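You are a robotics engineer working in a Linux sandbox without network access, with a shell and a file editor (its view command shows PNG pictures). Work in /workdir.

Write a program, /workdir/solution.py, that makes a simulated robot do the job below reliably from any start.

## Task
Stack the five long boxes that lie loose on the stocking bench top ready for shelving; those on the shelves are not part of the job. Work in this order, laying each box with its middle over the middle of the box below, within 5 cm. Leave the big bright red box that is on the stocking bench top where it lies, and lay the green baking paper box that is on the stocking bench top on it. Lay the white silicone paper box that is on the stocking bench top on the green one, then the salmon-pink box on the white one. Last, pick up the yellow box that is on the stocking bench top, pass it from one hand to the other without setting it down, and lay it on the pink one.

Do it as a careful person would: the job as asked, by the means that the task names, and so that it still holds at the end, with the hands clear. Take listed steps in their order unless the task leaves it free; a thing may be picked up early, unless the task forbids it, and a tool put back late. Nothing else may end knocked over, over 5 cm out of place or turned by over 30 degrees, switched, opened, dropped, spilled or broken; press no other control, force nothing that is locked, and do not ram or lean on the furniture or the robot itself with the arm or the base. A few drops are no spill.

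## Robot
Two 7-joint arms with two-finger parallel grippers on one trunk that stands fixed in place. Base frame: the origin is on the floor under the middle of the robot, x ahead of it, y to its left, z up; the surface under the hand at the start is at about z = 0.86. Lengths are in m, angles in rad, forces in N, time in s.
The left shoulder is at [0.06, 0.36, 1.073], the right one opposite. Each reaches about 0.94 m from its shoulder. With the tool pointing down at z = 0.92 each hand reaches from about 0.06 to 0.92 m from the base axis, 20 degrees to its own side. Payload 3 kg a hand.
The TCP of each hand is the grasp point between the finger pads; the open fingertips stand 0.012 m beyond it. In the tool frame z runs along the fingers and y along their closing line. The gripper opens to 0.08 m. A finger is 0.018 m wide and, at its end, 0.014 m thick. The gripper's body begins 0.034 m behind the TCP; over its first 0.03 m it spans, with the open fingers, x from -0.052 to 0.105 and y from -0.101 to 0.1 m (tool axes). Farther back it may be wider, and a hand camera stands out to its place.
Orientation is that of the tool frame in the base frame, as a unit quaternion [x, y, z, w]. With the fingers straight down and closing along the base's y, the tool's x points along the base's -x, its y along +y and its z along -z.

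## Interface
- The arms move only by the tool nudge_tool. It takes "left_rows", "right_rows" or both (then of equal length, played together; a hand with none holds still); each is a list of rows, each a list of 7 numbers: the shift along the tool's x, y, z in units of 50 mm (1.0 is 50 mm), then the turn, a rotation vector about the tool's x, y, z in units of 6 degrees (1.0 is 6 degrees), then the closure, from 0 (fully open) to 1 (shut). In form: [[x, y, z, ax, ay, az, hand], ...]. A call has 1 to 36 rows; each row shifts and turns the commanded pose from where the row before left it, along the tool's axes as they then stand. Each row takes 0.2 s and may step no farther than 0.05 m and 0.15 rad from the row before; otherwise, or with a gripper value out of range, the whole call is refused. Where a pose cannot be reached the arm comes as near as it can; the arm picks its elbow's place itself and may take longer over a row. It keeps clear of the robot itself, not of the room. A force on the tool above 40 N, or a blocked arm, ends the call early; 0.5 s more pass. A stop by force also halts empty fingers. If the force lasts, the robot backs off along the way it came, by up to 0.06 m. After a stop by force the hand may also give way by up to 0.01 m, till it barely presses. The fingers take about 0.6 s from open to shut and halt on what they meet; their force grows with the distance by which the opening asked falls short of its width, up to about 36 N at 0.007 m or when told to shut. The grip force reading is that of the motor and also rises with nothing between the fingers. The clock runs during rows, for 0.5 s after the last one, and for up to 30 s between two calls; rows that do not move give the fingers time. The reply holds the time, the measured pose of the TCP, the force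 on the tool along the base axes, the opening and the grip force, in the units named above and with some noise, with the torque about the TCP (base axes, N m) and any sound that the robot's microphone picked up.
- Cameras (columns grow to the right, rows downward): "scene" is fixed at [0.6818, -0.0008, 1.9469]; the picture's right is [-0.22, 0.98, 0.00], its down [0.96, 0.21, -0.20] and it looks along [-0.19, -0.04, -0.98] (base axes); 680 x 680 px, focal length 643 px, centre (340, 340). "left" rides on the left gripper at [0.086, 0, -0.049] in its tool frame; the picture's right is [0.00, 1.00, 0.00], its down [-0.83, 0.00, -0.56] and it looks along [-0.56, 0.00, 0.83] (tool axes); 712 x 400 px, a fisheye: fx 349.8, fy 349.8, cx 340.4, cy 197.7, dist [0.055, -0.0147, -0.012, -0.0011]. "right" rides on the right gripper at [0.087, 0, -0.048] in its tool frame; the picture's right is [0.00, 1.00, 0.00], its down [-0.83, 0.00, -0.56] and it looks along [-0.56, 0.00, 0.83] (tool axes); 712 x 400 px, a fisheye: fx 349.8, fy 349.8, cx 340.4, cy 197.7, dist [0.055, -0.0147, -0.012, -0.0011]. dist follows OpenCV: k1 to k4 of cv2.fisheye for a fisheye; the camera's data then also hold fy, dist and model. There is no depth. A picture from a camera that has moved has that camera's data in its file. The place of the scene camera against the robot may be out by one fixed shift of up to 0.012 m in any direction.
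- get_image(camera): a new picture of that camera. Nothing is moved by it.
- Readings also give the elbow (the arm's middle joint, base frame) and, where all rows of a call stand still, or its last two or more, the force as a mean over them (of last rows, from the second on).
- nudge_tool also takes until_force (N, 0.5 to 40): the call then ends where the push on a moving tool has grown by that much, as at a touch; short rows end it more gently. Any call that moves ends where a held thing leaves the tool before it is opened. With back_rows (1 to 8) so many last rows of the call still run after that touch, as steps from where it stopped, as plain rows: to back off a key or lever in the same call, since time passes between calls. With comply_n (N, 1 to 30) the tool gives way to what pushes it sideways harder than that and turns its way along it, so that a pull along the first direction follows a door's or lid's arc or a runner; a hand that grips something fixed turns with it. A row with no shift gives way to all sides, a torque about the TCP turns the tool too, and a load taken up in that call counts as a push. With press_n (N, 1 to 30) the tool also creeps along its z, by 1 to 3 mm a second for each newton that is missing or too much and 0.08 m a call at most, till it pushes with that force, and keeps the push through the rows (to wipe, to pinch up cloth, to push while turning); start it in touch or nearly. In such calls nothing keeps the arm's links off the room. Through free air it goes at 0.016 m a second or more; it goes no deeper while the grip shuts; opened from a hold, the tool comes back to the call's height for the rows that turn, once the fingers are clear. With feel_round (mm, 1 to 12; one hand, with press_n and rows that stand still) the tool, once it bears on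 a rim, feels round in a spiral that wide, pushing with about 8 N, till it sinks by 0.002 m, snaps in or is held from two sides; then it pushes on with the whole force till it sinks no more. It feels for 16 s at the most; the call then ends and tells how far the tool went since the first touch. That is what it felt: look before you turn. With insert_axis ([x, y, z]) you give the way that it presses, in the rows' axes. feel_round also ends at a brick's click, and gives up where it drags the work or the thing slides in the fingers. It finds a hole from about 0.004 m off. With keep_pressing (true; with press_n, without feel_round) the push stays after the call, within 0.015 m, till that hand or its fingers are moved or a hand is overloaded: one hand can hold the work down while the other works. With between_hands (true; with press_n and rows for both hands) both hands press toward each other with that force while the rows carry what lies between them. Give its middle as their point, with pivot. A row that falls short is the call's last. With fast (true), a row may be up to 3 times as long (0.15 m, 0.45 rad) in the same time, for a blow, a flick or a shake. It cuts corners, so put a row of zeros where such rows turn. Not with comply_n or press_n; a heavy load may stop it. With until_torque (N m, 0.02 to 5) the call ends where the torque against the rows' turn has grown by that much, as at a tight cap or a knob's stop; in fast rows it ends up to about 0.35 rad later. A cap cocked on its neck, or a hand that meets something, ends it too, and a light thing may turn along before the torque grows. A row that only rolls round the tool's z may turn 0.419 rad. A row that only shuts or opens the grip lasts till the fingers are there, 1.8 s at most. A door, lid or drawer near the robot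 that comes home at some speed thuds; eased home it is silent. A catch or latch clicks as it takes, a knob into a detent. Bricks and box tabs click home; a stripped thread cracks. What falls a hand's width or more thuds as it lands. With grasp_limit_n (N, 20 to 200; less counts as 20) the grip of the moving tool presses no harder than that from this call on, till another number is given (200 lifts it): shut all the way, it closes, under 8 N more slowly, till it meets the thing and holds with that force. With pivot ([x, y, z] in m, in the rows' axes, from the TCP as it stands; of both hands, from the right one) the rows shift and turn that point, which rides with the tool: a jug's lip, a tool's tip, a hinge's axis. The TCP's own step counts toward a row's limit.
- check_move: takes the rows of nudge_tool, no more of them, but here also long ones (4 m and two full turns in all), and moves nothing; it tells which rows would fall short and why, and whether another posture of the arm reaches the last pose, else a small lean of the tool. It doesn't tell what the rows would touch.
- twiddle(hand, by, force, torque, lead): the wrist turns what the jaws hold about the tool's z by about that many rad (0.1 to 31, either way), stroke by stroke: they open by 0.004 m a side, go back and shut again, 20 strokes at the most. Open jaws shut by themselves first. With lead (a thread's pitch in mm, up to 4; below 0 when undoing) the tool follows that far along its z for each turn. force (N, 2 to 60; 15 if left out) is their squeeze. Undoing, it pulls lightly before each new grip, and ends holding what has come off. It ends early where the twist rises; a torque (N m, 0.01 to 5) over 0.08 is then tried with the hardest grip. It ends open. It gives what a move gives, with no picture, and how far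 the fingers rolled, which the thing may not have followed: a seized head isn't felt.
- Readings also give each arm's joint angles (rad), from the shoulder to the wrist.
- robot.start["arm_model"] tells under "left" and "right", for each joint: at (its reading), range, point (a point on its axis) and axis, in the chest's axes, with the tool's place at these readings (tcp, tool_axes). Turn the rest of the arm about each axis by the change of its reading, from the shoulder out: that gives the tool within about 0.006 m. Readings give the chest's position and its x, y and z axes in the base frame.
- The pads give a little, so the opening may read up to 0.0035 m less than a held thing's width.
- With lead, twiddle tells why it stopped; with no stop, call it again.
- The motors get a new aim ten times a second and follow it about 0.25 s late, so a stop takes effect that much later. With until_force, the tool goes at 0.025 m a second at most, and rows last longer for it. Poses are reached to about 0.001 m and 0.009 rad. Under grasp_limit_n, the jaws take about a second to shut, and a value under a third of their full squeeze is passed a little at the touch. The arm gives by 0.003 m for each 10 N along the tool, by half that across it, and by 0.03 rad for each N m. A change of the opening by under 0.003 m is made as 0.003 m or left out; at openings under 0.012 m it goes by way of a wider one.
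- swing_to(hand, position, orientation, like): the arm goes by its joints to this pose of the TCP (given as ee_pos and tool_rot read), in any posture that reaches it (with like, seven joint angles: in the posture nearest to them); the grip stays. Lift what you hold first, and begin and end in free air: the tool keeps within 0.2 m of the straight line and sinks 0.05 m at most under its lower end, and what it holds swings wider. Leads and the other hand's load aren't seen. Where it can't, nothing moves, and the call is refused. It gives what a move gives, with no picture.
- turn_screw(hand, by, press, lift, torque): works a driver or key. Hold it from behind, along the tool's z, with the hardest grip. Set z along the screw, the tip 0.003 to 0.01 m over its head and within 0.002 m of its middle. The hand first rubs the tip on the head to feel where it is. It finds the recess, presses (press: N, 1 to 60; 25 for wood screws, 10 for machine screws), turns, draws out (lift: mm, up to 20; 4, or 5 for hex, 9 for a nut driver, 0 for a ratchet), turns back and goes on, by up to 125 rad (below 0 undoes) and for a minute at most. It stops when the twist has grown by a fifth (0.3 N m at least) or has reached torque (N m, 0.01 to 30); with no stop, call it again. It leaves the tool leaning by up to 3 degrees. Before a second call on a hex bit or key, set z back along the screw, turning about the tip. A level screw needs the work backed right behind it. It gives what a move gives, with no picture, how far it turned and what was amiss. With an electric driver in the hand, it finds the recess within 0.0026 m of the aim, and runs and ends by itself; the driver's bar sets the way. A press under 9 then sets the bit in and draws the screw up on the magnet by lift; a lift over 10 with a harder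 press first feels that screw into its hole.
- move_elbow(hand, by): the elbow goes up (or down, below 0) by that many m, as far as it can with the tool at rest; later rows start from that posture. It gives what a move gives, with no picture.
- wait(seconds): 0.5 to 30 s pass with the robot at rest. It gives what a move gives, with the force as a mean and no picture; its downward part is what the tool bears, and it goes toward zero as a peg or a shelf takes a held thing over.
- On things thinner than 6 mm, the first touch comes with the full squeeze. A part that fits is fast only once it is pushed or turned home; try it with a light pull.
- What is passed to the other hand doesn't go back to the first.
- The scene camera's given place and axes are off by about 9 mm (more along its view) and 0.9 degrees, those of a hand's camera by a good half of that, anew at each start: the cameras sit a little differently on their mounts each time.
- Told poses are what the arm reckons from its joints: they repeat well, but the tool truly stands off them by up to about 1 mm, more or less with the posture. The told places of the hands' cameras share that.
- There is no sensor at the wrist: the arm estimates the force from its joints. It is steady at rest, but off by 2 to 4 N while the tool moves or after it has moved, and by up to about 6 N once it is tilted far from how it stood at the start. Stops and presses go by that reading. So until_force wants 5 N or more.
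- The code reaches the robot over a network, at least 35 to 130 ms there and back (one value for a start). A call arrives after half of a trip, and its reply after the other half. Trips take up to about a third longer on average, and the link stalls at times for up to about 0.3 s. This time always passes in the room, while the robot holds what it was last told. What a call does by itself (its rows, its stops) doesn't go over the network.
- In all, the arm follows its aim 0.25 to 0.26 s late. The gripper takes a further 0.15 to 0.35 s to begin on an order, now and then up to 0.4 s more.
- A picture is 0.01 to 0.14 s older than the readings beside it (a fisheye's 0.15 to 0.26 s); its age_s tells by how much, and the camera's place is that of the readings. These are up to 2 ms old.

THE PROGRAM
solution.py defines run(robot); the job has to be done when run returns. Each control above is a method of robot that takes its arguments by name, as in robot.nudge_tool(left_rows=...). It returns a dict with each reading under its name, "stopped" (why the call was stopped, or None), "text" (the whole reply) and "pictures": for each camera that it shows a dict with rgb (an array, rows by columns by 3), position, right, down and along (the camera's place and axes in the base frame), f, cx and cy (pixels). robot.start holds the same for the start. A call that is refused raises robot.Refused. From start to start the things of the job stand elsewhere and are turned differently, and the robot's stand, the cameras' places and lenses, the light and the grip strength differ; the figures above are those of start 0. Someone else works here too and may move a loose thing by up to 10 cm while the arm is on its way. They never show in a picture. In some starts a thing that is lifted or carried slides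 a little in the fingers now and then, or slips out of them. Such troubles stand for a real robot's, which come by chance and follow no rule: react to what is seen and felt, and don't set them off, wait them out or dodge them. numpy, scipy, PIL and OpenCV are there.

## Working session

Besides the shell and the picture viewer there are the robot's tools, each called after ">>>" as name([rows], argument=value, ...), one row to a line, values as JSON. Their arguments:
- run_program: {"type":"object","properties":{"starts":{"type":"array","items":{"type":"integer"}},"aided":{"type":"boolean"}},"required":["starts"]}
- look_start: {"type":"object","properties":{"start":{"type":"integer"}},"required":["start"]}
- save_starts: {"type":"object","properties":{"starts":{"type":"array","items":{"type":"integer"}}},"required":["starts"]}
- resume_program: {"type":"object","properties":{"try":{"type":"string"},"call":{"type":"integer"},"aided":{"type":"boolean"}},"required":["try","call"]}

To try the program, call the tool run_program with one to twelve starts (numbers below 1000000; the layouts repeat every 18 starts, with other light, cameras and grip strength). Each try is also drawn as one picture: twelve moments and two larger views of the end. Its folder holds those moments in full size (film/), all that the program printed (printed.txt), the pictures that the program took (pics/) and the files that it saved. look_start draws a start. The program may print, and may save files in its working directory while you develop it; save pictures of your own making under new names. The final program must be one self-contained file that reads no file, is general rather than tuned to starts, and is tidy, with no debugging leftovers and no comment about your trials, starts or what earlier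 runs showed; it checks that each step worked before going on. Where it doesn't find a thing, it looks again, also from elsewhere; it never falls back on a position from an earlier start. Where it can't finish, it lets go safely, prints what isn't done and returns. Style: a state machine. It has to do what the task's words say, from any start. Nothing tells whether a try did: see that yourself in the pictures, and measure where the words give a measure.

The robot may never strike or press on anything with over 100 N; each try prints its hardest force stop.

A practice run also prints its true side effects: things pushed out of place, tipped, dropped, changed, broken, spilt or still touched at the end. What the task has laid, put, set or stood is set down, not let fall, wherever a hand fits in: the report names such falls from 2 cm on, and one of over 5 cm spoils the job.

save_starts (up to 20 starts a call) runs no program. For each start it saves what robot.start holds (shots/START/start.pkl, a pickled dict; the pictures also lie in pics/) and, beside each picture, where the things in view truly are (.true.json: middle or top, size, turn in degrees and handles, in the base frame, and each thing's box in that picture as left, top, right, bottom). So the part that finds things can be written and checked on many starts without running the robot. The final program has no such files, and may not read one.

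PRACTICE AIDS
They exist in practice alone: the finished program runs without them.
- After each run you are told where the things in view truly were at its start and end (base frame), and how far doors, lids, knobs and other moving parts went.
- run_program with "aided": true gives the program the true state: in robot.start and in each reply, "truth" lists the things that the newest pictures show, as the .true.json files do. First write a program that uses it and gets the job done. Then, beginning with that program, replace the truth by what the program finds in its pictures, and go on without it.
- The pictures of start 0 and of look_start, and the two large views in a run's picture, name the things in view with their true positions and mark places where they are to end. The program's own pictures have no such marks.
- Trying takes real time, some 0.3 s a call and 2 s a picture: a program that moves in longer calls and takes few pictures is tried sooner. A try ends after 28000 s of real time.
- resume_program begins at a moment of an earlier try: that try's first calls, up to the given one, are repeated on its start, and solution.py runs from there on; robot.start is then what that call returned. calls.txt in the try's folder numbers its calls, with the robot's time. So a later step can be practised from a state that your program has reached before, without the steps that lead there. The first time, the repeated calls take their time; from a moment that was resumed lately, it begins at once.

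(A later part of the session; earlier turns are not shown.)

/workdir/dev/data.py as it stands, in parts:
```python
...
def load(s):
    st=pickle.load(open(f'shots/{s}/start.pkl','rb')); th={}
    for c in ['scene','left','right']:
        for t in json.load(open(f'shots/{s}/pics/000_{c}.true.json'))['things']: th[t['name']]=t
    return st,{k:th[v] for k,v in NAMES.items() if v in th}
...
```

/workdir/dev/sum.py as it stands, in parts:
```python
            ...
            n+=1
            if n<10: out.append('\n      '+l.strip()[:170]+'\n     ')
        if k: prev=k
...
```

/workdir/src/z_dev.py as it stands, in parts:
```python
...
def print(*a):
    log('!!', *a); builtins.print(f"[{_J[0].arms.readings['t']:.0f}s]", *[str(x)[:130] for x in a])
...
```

>>> run_program(starts=[72,73,74,81,83,86], aided=true)

```text
start 72: the program ran to its end; ended at 412 s after 243 calls; force stops 0; side effects: bench box was dropped, not set down; picture: runs/029_start72/film.png
truly, at the start (base frame, m): baking paper box middle [0.465, -0.147, 0.889], turned -93.0 degrees; zip bag box middle [0.67, -0.251, 0.891], turned 78.0 degrees; silicone paper box middle [0.832, -0.12, 0.885], turned -97.0 degrees; kitchen foil box middle [0.755, 0.23, 0.888], turned -90.0 degrees; cling film box middle [0.525, 0.251, 0.885], turned 77.0 degrees; front carton flap middle [0.894, 0.205, 1.007], turned to 128.0 degrees (shut 0.0, open 150.0); delivery note middle [0.71, 0.42, 0.86], turned -94.0 degrees; rubber stamp middle [0.83, 0.415, 0.899], turned -82.0 degrees; handle bag roll middle [0.979, 0.207, 0.935], turned -90.0 degrees; handle bag roll middle [0.952, 0.207, 0.89], turned -90.0 degrees; ink pad middle [0.52, 0.55, 0.868], turned -90.0 degrees; left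 carton flap middle [1.005, 0.376, 1.011], turned to 108.0 degrees (shut 0.0, open 150.0); clear key middle [0.893, 0.504, 0.901], slid to -0.0 (shut 0.0, open 0.004); open carton middle [1.005, 0.205, 0.916], turned -90.0 degrees; handle bag roll middle [1.031, 0.205, 0.935], turned -90.0 degrees
truly, at the end (base frame, m): baking paper box middle [0.672, -0.251, 0.951], turned -102.0 degrees; zip bag box middle [0.67, -0.251, 0.891], turned 78.0 degrees; silicone paper box middle [0.672, -0.25, 1.004], turned -102.0 degrees; kitchen foil box middle [0.675, -0.249, 1.057], turned -102.0 degrees; cling film box middle [0.676, -0.249, 1.109], turned 78.0 degrees; ink pad middle [0.52, 0.55, 0.868], turned -90.0 degrees; sponge middle [0.52, 0.7, 0.876]
truly, parts that move: front carton flap turns from 0 (shut) to 150 (open) degrees: 128 at the start, 128 to 128 on the way, 128 at the end; left carton flap turns from 0 (shut) to 150 (open) degrees: 108 at the start, 108 to 108 on the way, 108 at the end; clear key slides from 0 (shut) to 4 (open) mm: -0 at the start, -0 to -0 on the way, -0 at the end; right carton flap turns from 0 (shut) to 150 (open) degrees: 112 at the start, 112 to 112 on the way, 112 at the end; right cupboard door turns from 0 (shut) to 105 (open) degrees: 0 at the start, 0 to 0 on the way, 0 at the end; back carton flap turns from 0 (shut) to 150 (open) degrees: 102 at the start, 102 to 102 on the way, 102 at the end; station power switch turns from -12 (shut) to 12 (open) degrees: 12 at the start, 12 to 12 on the way, 12 at the end; print key slides from 0 (shut) to 4 (open) mm: -0 at the start, -0 to -0 on the way, -0 at the end
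[59s] Setback in aim: the right hand did not get there: stopped in row 4 (right hand): the held thing left the tool; the commanded pose 
[220s] Setback in pass: the left hand did not get there: stopped in row 8 (left hand): the held thing left the tool; the commanded pose i
[272s] Setback in lay: the right hand did not get there: injected in row 1 of 13
[299s] Setback in lay: the right hand did not get there: injected in row 1 of 13
[326s] Setback in lay: the right hand did not get there: injected in row 5 of 13
[369s] Setback in aim: the right hand did not get there: stopped in row 7 (right hand): the held thing left the tool; the commanded pose 
[412s] The five boxes are stacked.

start 73: the program ran to its end; ended at 315 s after 179 calls; force stops 0; side effects: none; picture: runs/029_start73/film.png
truly, at the start (base frame, m): baking paper box middle [0.413, -0.263, 0.889], turned -94.0 degrees; zip bag box middle [0.566, -0.36, 0.891], turned 94.0 degrees; silicone paper box middle [0.709, -0.268, 0.885], turned -87.0 degrees; kitchen foil box middle [0.705, 0.18, 0.888], turned -90.0 degrees; cling film box middle [0.467, 0.108, 0.885], turned 7.0 degrees; front carton flap middle [0.844, 0.155, 1.007], turned to 128.0 degrees (shut 0.0, open 150.0)
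truly, at the end (base frame, m): baking paper box middle [0.567, -0.36, 0.951], turned -86.0 degrees; zip bag box middle [0.566, -0.36, 0.891], turned 94.0 degrees; silicone paper box middle [0.568, -0.359, 1.004], turned -86.0 degrees; kitchen foil box middle [0.569, -0.36, 1.057], turned -86.0 degrees; cling film box middle [0.553, -0.355, 1.109], turned 94.0 degrees; sponge middle [0.47, 0.65, 0.876]; ink pad middle [0.47, 0.5, 0.868], turned -90.0 degrees
truly, parts that move: front carton flap turns from 0 (shut) to 150 (open) degrees: 128 at the start, 128 to 128.1 on the way, 128.1 at the end; right cupboard door turns from 0 (shut) to 105 (open) degrees: 0 at the start, 0 to 0 on the way, 0 at the end; right carton flap turns from 0 (shut) to 150 (open) degrees: 112 at the start, 112 to 112 on the way, 112 at the end; left carton flap turns from 0 (shut) to 150 (open) degrees: 108 at the start, 108 to 108 on the way, 108 at the end; clear key slides from 0 (shut) to 4 (open) mm: -0 at the start, -0 to -0 on the way, -0 at the end; back carton flap turns from 0 (shut) to 150 (open) degrees: 102 at the start, 102 to 102 on the way, 102 at the end; left cupboard door turns from 0 (shut) to 105 (open) degrees: 0 at the start, 0 to 0 on the way, 0 at the end
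[34s] Setback in grasp: the green box sat badly in the fingers
[58s] Setback in aim: the right hand did not get there: stopped in row 7 (right hand): the held thing left the tool; the commanded pose 
[184s] Setback in aim: the right hand did not get there: stopped in row 6 (right hand): the held thing left the tool; the commanded pose 
[279s] Setback in aim: the right hand did not get there: stopped in row 15 (right hand): the held thing left the tool; the commanded pose
[310s] Setback in lay: the right hand did not get there: injected in row 6 of 11
[315s] The five boxes are stacked.

start 74: the program ran to its end; ended at 277 s after 157 calls; force stops 0; side effects: foil spare tipped; bench box was dropped, not set down; foil spare was dropped, not set down; picture: runs/029_start74/film.png
truly, at the start (base frame, m): baking paper box middle [0.528, 0.048, 0.889], turned 3.0 degrees; zip bag box middle [0.591, -0.198, 0.891], turned 102.0 degrees; silicone paper box middle [0.78, -0.118, 0.885], turned -88.0 degrees; kitchen foil box middle [0.705, 0.28, 0.888], turned -90.0 degrees; cling film box middle [0.509, 0.205, 0.885], turned -29.0 degrees; front carton flap middle [0.844, 0.255, 1.007], turned to 128.0 degrees (shut 0.0, open 150.0); delivery note middle [0.66, 0.47, 0.86], turned -94.0 degrees; display tray middle [0.965, -0.15, 0.88], turned -89.0 degrees; right carton flap middle [0.955, 0.081, 1.01], turned to 112.0 degrees (shut 0.0, open 150.0); rubber stamp middle [0.78, 0.465, 0.899], turned -82.0 degrees; handle bag roll middle [0.902, 0.257, 0.89], turned -90.0 degrees; handle bag roll middle [0.929, 0.257, 0.935], turned -90.0 degrees; small bag roll middle [0.96, -0.385, 0.886], turned 1.0 degrees
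truly, at the end (base frame, m): baking paper box middle [0.592, -0.196, 0.951], turned -78.0 degrees; zip bag box middle [0.591, -0.198, 0.891], turned 102.0 degrees; silicone paper box middle [0.592, -0.195, 1.004], turned -77.0 degrees; kitchen foil box middle [0.592, -0.191, 1.057], turned -77.0 degrees; cling film box middle [0.592, -0.189, 1.109], turned -77.0 degrees; ink pad middle [0.47, 0.6, 0.868], turned -90.0 degrees
truly, parts that move: front carton flap turns from 0 (shut) to 150 (open) degrees: 128 at the start, 128 to 128 on the way, 128 at the end; right carton flap turns from 0 (shut) to 150 (open) degrees: 112 at the start, 112 to 112 on the way, 112 at the end; left carton flap turns from 0 (shut) to 150 (open) degrees: 108 at the start, 108 to 108 on the way, 108 at the end; clear key slides from 0 (shut) to 4 (open) mm: -0 at the start, -0 to -0 on the way, -0 at the end; print key slides from 0 (shut) to 4 (open) mm: -0 at the start, -0 to -0 on the way, -0 at the end
[110s] Setback in lay: the left hand did not get there: injected in row 3 of 8
[206s] Setback in lay: the right hand did not get there: injected in row 1 of 12
[234s] Setback in lay: the right hand did not get there: injected in row 2 of 13
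[277s] The five boxes are stacked.

start 81: the program ran to its end; ended at 696 s after 360 calls; force stops 1, the hardest at 40 N; side effects: bench box was dropped, not set down; foil spare was dropped, not set down; picture: runs/029_start81/film.png
truly, at the start (base frame, m): baking paper box middle [0.434, -0.414, 0.889], turned 84.0 degrees; zip bag box middle [0.551, -0.31, 0.891], turned -94.0 degrees; silicone paper box middle [0.736, -0.342, 0.885], turned -92.0 degrees; kitchen foil box middle [0.755, 0.08, 0.888], turned -90.0 degrees; cling film box middle [0.504, 0.144, 0.885], turned -82.0 degrees; front carton flap middle [0.894, 0.055, 1.007], turned to 128.0 degrees (shut 0.0, open 150.0)
truly, at the end (base frame, m): baking paper box middle [0.551, -0.311, 0.951], turned 86.0 degrees; zip bag box middle [0.551, -0.31, 0.891], turned -94.0 degrees; silicone paper box middle [0.551, -0.312, 1.004], turned -94.0 degrees; kitchen foil box middle [0.551, -0.312, 1.057], turned -94.0 degrees; cling film box middle [0.55, -0.315, 1.109], turned -94.0 degrees; sponge middle [0.52, 0.55, 0.876]; ink pad middle [0.52, 0.4, 0.868], turned -90.0 degrees
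truly, parts that move: front carton flap turns from 0 (shut) to 150 (open) degrees: 128 at the start, 128 to 128 on the way, 128 at the end; right cupboard door turns from 0 (shut) to 105 (open) degrees: 0 at the start, 0 to 0 on the way, 0 at the end; right carton flap turns from 0 (shut) to 150 (open) degrees: 112 at the start, 112 to 112 on the way, 112 at the end; left carton flap turns from 0 (shut) to 150 (open) degrees: 108 at the start, 108 to 108 on the way, 108 at the end; clear key slides from 0 (shut) to 4 (open) mm: -0 at the start, -0 to -0 on the way, -0 at the end; top bench drawer slides from 0 (shut) to 400 (open) mm: 0 at the start, 0 to 0 on the way, 0 at the end; print key slides from 0 (shut) to 4 (open) mm: -0 at the start, -0 to -0 on the way, -0 at the end; station power switch turns from -12 (shut) to 12 (open) degrees: 12 at the start, 12 to 12 on the way, 12 at the end
[31s] Setback in aim: the right hand did not get there: stopped in row 6 (right hand): the held thing left the tool; the commanded pose 
[118s] Setback in lay: the right hand did not get there: stopped in row 8 (right hand): the held thing left the tool; the commanded pose 
[210s] Setback in lay: the right hand did not get there: injected in row 5 of 13
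[231s] Setback in pull: the pink box would not be drawn aside: stopped in row 2 (right hand): the force on the tool passed its limit at 4
[314s] Setback in pass: the left hand did not get there: stopped in row 6 (left hand): the held thing left the tool; the commanded pose i
[338s] Setback in pass: the left hand did not get there: stopped in row 5 (left hand): the held thing left the tool; the commanded pose i
[367s] Setback in pass: the right hand did not get there: stopped in row 11 (left hand): the held thing left the tool; the commanded pose
[432s] Setback in lay: the right hand did not get there: injected in row 1 of 10
[506s] Setback in lay: the right hand did not get there: injected in row 5 of 19
[534s] Setback in lay: the right hand did not get there: stopped in row 4 (right hand): the held thing left the tool; the commanded pose 
[612s] Setback in aim: the right hand did not get there: stopped in row 5 (right hand): the held thing left the tool; the commanded pose 
[696s] The five boxes are stacked.

start 83: the program ran to its end; ended at 317 s after 167 calls; force stops 1, the hardest at 40 N; side effects: bench box was dropped, not set down; picture: runs/029_start83/film.png
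truly, at the start (base frame, m): baking paper box middle [0.364, -0.094, 0.889], turned 102.0 degrees; zip bag box middle [0.543, -0.09, 0.891], turned -90.0 degrees; silicone paper box middle [0.697, -0.067, 0.885], turned -95.0 degrees; kitchen foil box middle [0.655, 0.28, 0.888], turned -90.0 degrees; cling film box middle [0.464, 0.343, 0.885], turned -72.0 degrees; front carton flap middle [0.794, 0.255, 1.007], turned to 128.0 degrees (shut 0.0, open 150.0); delivery note middle [0.61, 0.47, 0.86], turned -94.0 degrees; rubber stamp middle [0.73, 0.465, 0.899], turned -82.0 degrees
truly, at the end (base frame, m): baking paper box middle [0.543, -0.09, 0.951], turned 90.0 degrees; zip bag box middle [0.543, -0.09, 0.891], turned -90.0 degrees; silicone paper box middle [0.543, -0.09, 1.004], turned -91.0 degrees; kitchen foil box middle [0.543, -0.089, 1.057], turned -91.0 degrees; cling film box middle [0.543, -0.089, 1.109], turned -91.0 degrees; ink pad middle [0.42, 0.6, 0.868], turned -90.0 degrees; sponge middle [0.42, 0.75, 0.876]; delivery note middle [0.61, 0.47, 0.86], turned -94.0 degrees
truly, parts that move: front carton flap turns from 0 (shut) to 150 (open) degrees: 128 at the start, 128 to 128 on the way, 128 at the end; right carton flap turns from 0 (shut) to 150 (open) degrees: 112 at the start, 112 to 112 on the way, 112 at the end; back carton flap turns from 0 (shut) to 150 (open) degrees: 102 at the start, 102 to 102 on the way, 102 at the end; left carton flap turns from 0 (shut) to 150 (open) degrees: 108 at the start, 108 to 108 on the way, 108 at the end; clear key slides from 0 (shut) to 4 (open) mm: -0 at the start, -0 to -0 on the way, -0 at the end; print key slides from 0 (shut) to 4 (open) mm: -0 at the start, -0 to -0 on the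 way, -0 at the end; kitchen scale tare button slides from 0 (shut) to 2 (open) mm: -0 at the start, -0 to -0 on the way, -0 at the end; station power switch turns from -12 (shut) to 12 (open) degrees: 12 at the start, 12 to 12 on the way, 12 at the end
[181s] Setback in lay: the left hand did not get there: injected in row 3 of 12
[213s] Setback in lay: the left hand did not get there: injected in row 6 of 12
[268s] Setback in lay: the left hand did not get there: injected in row 1 of 13
[316s] The five boxes are stacked.

start 86: the program ran to its end; ended at 376 s after 212 calls; force stops 0; side effects: bench box was dropped, not set down; picture: runs/029_start86/film.png
truly, at the start (base frame, m): baking paper box middle [0.536, -0.255, 0.889], turned -89.0 degrees; zip bag box middle [0.702, -0.31, 0.891], turned 82.0 degrees; silicone paper box middle [0.862, -0.361, 0.885], turned -84.0 degrees; kitchen foil box middle [0.805, 0.13, 0.888], turned -90.0 degrees; cling film box middle [0.685, 0.194, 0.885], turned 88.0 degrees; front carton flap middle [0.944, 0.105, 1.007], turned to 128.0 degrees (shut 0.0, open 150.0); delivery note middle [0.76, 0.32, 0.86], turned -94.0 degrees; rubber stamp middle [0.88, 0.315, 0.899], turned -82.0 degrees
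truly, at the end (base frame, m): baking paper box middle [0.703, -0.31, 0.95], turned -98.0 degrees; zip bag box middle [0.702, -0.31, 0.891], turned 82.0 degrees; silicone paper box middle [0.703, -0.309, 1.004], turned -98.0 degrees; kitchen foil box middle [0.702, -0.308, 1.057], turned -98.0 degrees; cling film box middle [0.702, -0.308, 1.109], turned 82.0 degrees; sponge middle [0.57, 0.6, 0.876]; ink pad middle [0.57, 0.45, 0.868], turned -90.0 degrees
truly, parts that move: front carton flap turns from 0 (shut) to 150 (open) degrees: 128 at the start, 128 to 128 on the way, 128 at the end; right cupboard door turns from 0 (shut) to 105 (open) degrees: 0 at the start, 0 to 0 on the way, 0 at the end; right carton flap turns from 0 (shut) to 150 (open) degrees: 112 at the start, 112 to 112 on the way, 112 at the end; left carton flap turns from 0 (shut) to 150 (open) degrees: 108 at the start, 108 to 108 on the way, 108 at the end; clear key slides from 0 (shut) to 4 (open) mm: -0 at the start, -0 to -0 on the way, -0 at the end; print key slides from 0 (shut) to 4 (open) mm: -0 at the start, -0 to -0 on the way, -0 at the end; station power switch turns from -12 (shut) to 12 (open) degrees: 12 at the start, 12 to 12 on the way, 12 at the end; kitchen scale tare button slides from 0 (shut) to 2 (open) mm: -0 at the start, -0 to -0 on the way, -0 at the end
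[31s] Setback in aim: the right hand did not get there: stopped in row 7 (right hand): the held thing left the tool; the commanded pose 
[225s] Setback in aim: the right hand did not get there: stopped in row 16 (right hand): the held thing left the tool; the commanded pose
[257s] Setback in lay: the right hand did not get there: injected in row 5 of 13
[304s] Setback in lay: the right hand did not get there: injected in row 4 of 13
[332s] Setback in lay: the right hand did not get there: injected in row 8 of 13
[376s] The five boxes are stacked.
```

```bash
cd /workdir; sed -i 's/if n<10: out/if n<30 and "left the tool" not in l and "injected" not in l: out/' dev/sum.py; python3 dev/sum.py 29 | grep -v '^ *$' | cut -c1-210; cat > dev/t_rate.py <<'E'
import pickle,glob,sys,collections,numpy as np
from scipy.spatial.transform import Rotation
S=collections.defaultdict(lambda:np.zeros(4)); per=[]
for f in sorted(glob.glob('runs/0[123]*/calls.pkl')):
    calls=pickle.load(open(f,'rb')); prev=None; ev=[]; cur={}
    for k,kw,r in calls:
        if k!='nudge_tool': continue
        for h in('left','right'):
            if not prev: continue
            a,b=[x[h+'_grasp_force']>6 and x[h+'_gripper_width']>0.04 for x in(prev,r)]
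            if b and not a:
                T=Rotation.from_quat(r[h+'_tool_rot']).as_matrix(); w=r[h+'_gripper_width']
                cur[h]=[('pass' if abs(T[2,0])>0.2 else 'mid')+('G' if w>0.0555 else 'P' if w>0.0515 else 'WY'),1,0,0,0]; ev.append(cur[h])
            if a:
                cur[h][2]+=r['t']-prev['t']; cur[h][3]+=np.linalg.norm(np.subtract(r[h+'_ee_pos'],prev[h+'_ee_pos']))
                if not b and (h+'_rows' not in kw or kw[h+'_rows'][-1][6]==1): cur[h][4]+=1
        prev=r
    n=sum(e[4] for e in ev); per.append(f"{f.split('/')[1].replace('_start',':')[1:]}={n}")
    if n:
        for e in ev: S[e[0]]+=e[1:]
print(' '.join(per))
for k,v in S.items(): print(k,'holds %d time %.0f dist %.1f slips %d'%tuple(v),'per hold %.2f per 100s %.1f per m %.2f'%(v[3]/v[0],100*v[3]/v[1],v[3]/v[2]))
E
python3 dev/t_rate.py
```

```text
029_start72 wR>[.038,.015,.08,0,0] gR gR wR pL> pR yL[.047,.018,.08,14.0,0] yL[.047,.018,.08,14.0,0] 
      FELL yellow {'centre': [0.515, -0.216, 0.885], 'yaw': 76.0, 'tilt': 0}
      yR 
      FELL yellow {'centre': [0.513, -0.215, 0.885], 'yaw': 81.0, 'tilt': 0}
      yR 
      FELL yellow {'centre': [0.564, -0.227, 0.885], 'yaw': 78.0, 'tilt': 0}
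      yR~c1.5_press1,0,0_by_[-0.04__0.04__0.__] 
      MOVED yellow call 202 t 347.6 [0.564, -0.227, 0.885] 78.0 -> [0.522, -0.191, 0.885] 78.0 tilt 0 L [0.3705, 0.5809, 1.198] R [0.5308, -0.1905, 0.9218]
      yR yR
      err survey:2/2/1/0.6 sight:3/1/1/0.6 grasp:2/1/1/0.3 verify:2/2/1/0.3 aim:2/1/5/0.5 pass_over:3/1/4/0.8
029_start73 gR 
      !! Setback in grasp: the green box sat badly in the fingers
      gR gR wR pL> pR pR yL[.047,.018,.08,14.0,0] yR[-.03,.023,.08,0,0] 
      FELL yellow {'centre': [0.553, -0.355, 1.109], 'yaw': 94.0, 'tilt': 0}
      err survey:11/4/1/0.7 sight:5/4/1/0.6 grasp:4/1/3/0.7 aim:4/0/1/0.4 verify:10/4/1/0.3 pass_over:3/1/3/0.3
029_start74 gR[0,.019,.08,0,0] wR pL[.02,.023,.08,0,0] 
      FELL pink {'centre': [0.728, -0.133, 0.887], 'yaw': -69.0, 'tilt': 180}
      pR yL[.047,.018,.08,14.0,0] 
      FELL yellow {'centre': [0.45, -0.223, 0.885], 'yaw': -74.0, 'tilt': 0}
      yR 
      FELL yellow {'centre': [0.435, -0.224, 0.885], 'yaw': -76.0, 'tilt': 0}
      yR
      err survey:1/2/1/0.5 sight:1/2/1/0.4 grasp:1/0/1/1.3 aim:3/1/1/0.5 verify:1/2/1/0.5 pass_over:3/0/5/0
029_start81 gR[0,.019,.08,0,0] gR~c3.3_press1,0,0_by_[-0.01_-0.14__0.__] 
      MOVED green call 24 t 56.4 [0.478, -0.4, 0.889] 84.0 -> [0.465, -0.536, 0.889] 84.0 tilt 0 L [0.3698, 0.5809, 1.2] R [0.4743, -0.5374, 0.9299]
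      gR wR wR~c2.6_press-1,0,28_by_[_0.07_-0.05__0.__] 
      MOVED white call 71 t 143.8 [0.635, -0.318, 0.885] -95.0 -> [0.7, -0.36, 0.885] -95.0 tilt 0 L [0.3694, 0.5808, 1.2002] R [0.6985, -0.36, 0.9244]
      wR pR[0,.023,.08,0,-11.0] 
      FELL pink {'centre': [0.649, -0.317, 0.887], 'yaw': -96.0, 'tilt': 0}
      pR~c2.0_press-1,0,15_by_[_0.05_-0.04__0.__] 
      stop call 119 stopped in row 2 (right hand): the force on the tool passed its limit at 40 N (the reading at [0.644, -0.3175, 0.9292] F [-2.4, -0.6, 2.5]
      !! Setback in pull: the pink box would not be drawn aside: stopped in row 2 (right hand): the force on the tool passed its limit at 40 N (the readings are from after the 
      pR~c2.0_press-1,0,15_by_[_0.05_-0.04__0.__] 
      MOVED pink call 128 t 255.4 [0.649, -0.317, 0.887] -96.0 -> [0.696, -0.349, 0.887] -96.0 tilt 0 L [0.3695, 0.5808, 1.2002] R [0.6926, -0.3496, 0.9288]
      pR yL[.047,.018,.08,14.0,0] yL[.047,.018,.08,14.0,0] yL[.047,.018,.08,14.0,0] yL[.047,.018,.08,14.0,0] 
      FELL yellow {'centre': [0.694, -0.319, 0.885], 'yaw': -94.0, 'tilt': 0}
      pR> yR> 
      FELL yellow {'centre': [0.686, -0.24, 0.885], 'yaw': -90.0, 'tilt': 0}
      yR>[0,.023,.08,0,-11.0] yR~c2.1_press1,0,0_by_[_0.02_-0.03__0.__] 
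      MOVED yellow call 281 t 557.0 [0.68, -0.24, 0.885] -89.0 -> [0.702, -0.272, 0.885] -89.0 tilt 0 L [0.3719, 0.5819, 1.1981] R [0.6936, -0.2729, 0.922]
      yR> pR pR yR[-.02,.019,.08,0,0]
      err survey:7/3/1/0.6 sight:3/3/1/0.5 grasp:3/1/1/0.8 verify:1/1/1/0.4 aim:4/1/2/0.5 pass_over:2/0/3/0.1
029_start83 gR wL pL yR[.047,.018,.08,14.0,0] 
      FELL yellow {'centre': [0.403, -0.092, 0.885], 'yaw': -91.0, 'tilt': 0}
      yL 
      FELL yellow {'centre': [0.473, -0.09, 0.885], 'yaw': -89.0, 'tilt': 0}
      yL~c3.1_press-1,0,36_by_[-0.08_-0.____0.__] 
      stop call 121 stopped in row 8 (left hand): the force on the tool passed its limit at 40 N (the readings at [0.4744, -0.0913, 0.9254] F [-1.2, -0.8, 0.7]
      MOVED yellow call 122 t 238.7 [0.474, -0.09, 0.885] -89.0 -> [0.405, -0.094, 0.884] -89.0 tilt 0 L [0.4052, -0.0948, 0.924] R [0.3703, -0.5818, 1.1982]
      yL 
      FELL yellow {'centre': [0.384, -0.087, 0.885], 'yaw': -91.0, 'tilt': 0}
      yL
      err survey:2/1/1/0.6 sight:2/1/1/0.5 grasp:1/1/3/0.7 aim:3/0/5/0.5 verify:18/1/1/0.6 pass_over:3/0/5/0.2
029_start86 gR gR wR[0,.023,.08,0,5] pL> pR yL[.047,.018,.08,14.0,0] yR 
      FELL yellow {'centre': [0.583, -0.293, 0.885], 'yaw': 81.0, 'tilt': 0}
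      yR~c1.2_press1,0,0_by_[-0.03__0.02__0.__] 
      MOVED yellow call 151 t 277.1 [0.583, -0.293, 0.885] 81.0 -> [0.554, -0.269, 0.885] 82.0 tilt 0 L [0.3703, 0.5813, 1.1982] R [0.5623, -0.2673, 0.9217]
      yR 
      FELL yellow {'centre': [0.529, -0.285, 0.885], 'yaw': 86.0, 'tilt': 0}
      yR 
      FELL yellow {'centre': [0.542, -0.285, 1.151], 'yaw': 82.0, 'tilt': 0}
      yR
      err survey:3/9/266/7.7 sight:3/10/266/7.7 grasp:3/1/3/0.3 aim:2/1/1/0.3 verify:2/2/1/0.3 pass_over:4/0/4/0.5
10:4=0 11:0=0 11:1=0 11:2=0 11:3=0 11:4=0 11:5=0 12:10=0 12:11=1 12:12=0 12:13=0 12:14=1 12:15=3 12:16=0 12:17=0 12:6=0 12:7=0 12:8=0 12:9=0 14:10=0 14:11=0 14:14=2 14:15=2 14:2=0 14:7=0 15:18=0 15:19=0 15:21=0 15:23=0 15:24=1 15:26=0 27:27=0 27:28=0 27:29=3 27:30=0 27:31=2 27:32=4 27:33=0 27:34=0 27:35=0 27:36=0 27:37=2 27:42=0 28:45=8 28:54=1 28:56=0 28:57=0 28:58=5 28:59=0 28:61=2 28:62=1 28:67=1 28:69=0 28:70=0 28:71=0 29:72=3 29:73=3 29:74=0 29:81=7 29:83=0 29:86=2
midG holds 64 time 789 dist 17.1 slips 12 per hold 0.19 per 100s 1.5 per m 0.70
midWY holds 62 time 842 dist 22.5 slips 16 per hold 0.26 per 100s 1.9 per m 0.71
midP holds 48 time 680 dist 18.8 slips 6 per hold 0.12 per 100s 0.9 per m 0.32
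passWY holds 48 time 736 dist 12.9 slips 20 per hold 0.42 per 100s 2.7 per m 1.55
```

```bash
cd /workdir; ls; cat dev/build.sh; wc -l src/*.py
```

```text
__pycache__
dev
pics
runs
shots
solution.py
src
src_v1
start0
#!/bin/bash
cd /workdir; cat src/[a-e]_*.py > dev/clean.py
if [ "$1" = clean ]; then cp dev/clean.py solution.py; else cat dev/clean.py src/z_dev.py | sed "s/^_INJECT = 0/_INJECT = ${1:-0}/" > solution.py; fi
python3 -m py_compile solution.py && wc -l solution.py
  155 src/a_head.py
  423 src/b_vision.py
  220 src/c_body.py
  405 src/d_plan.py
  510 src/e_job.py
   67 src/z_dev.py
 1780 total
```

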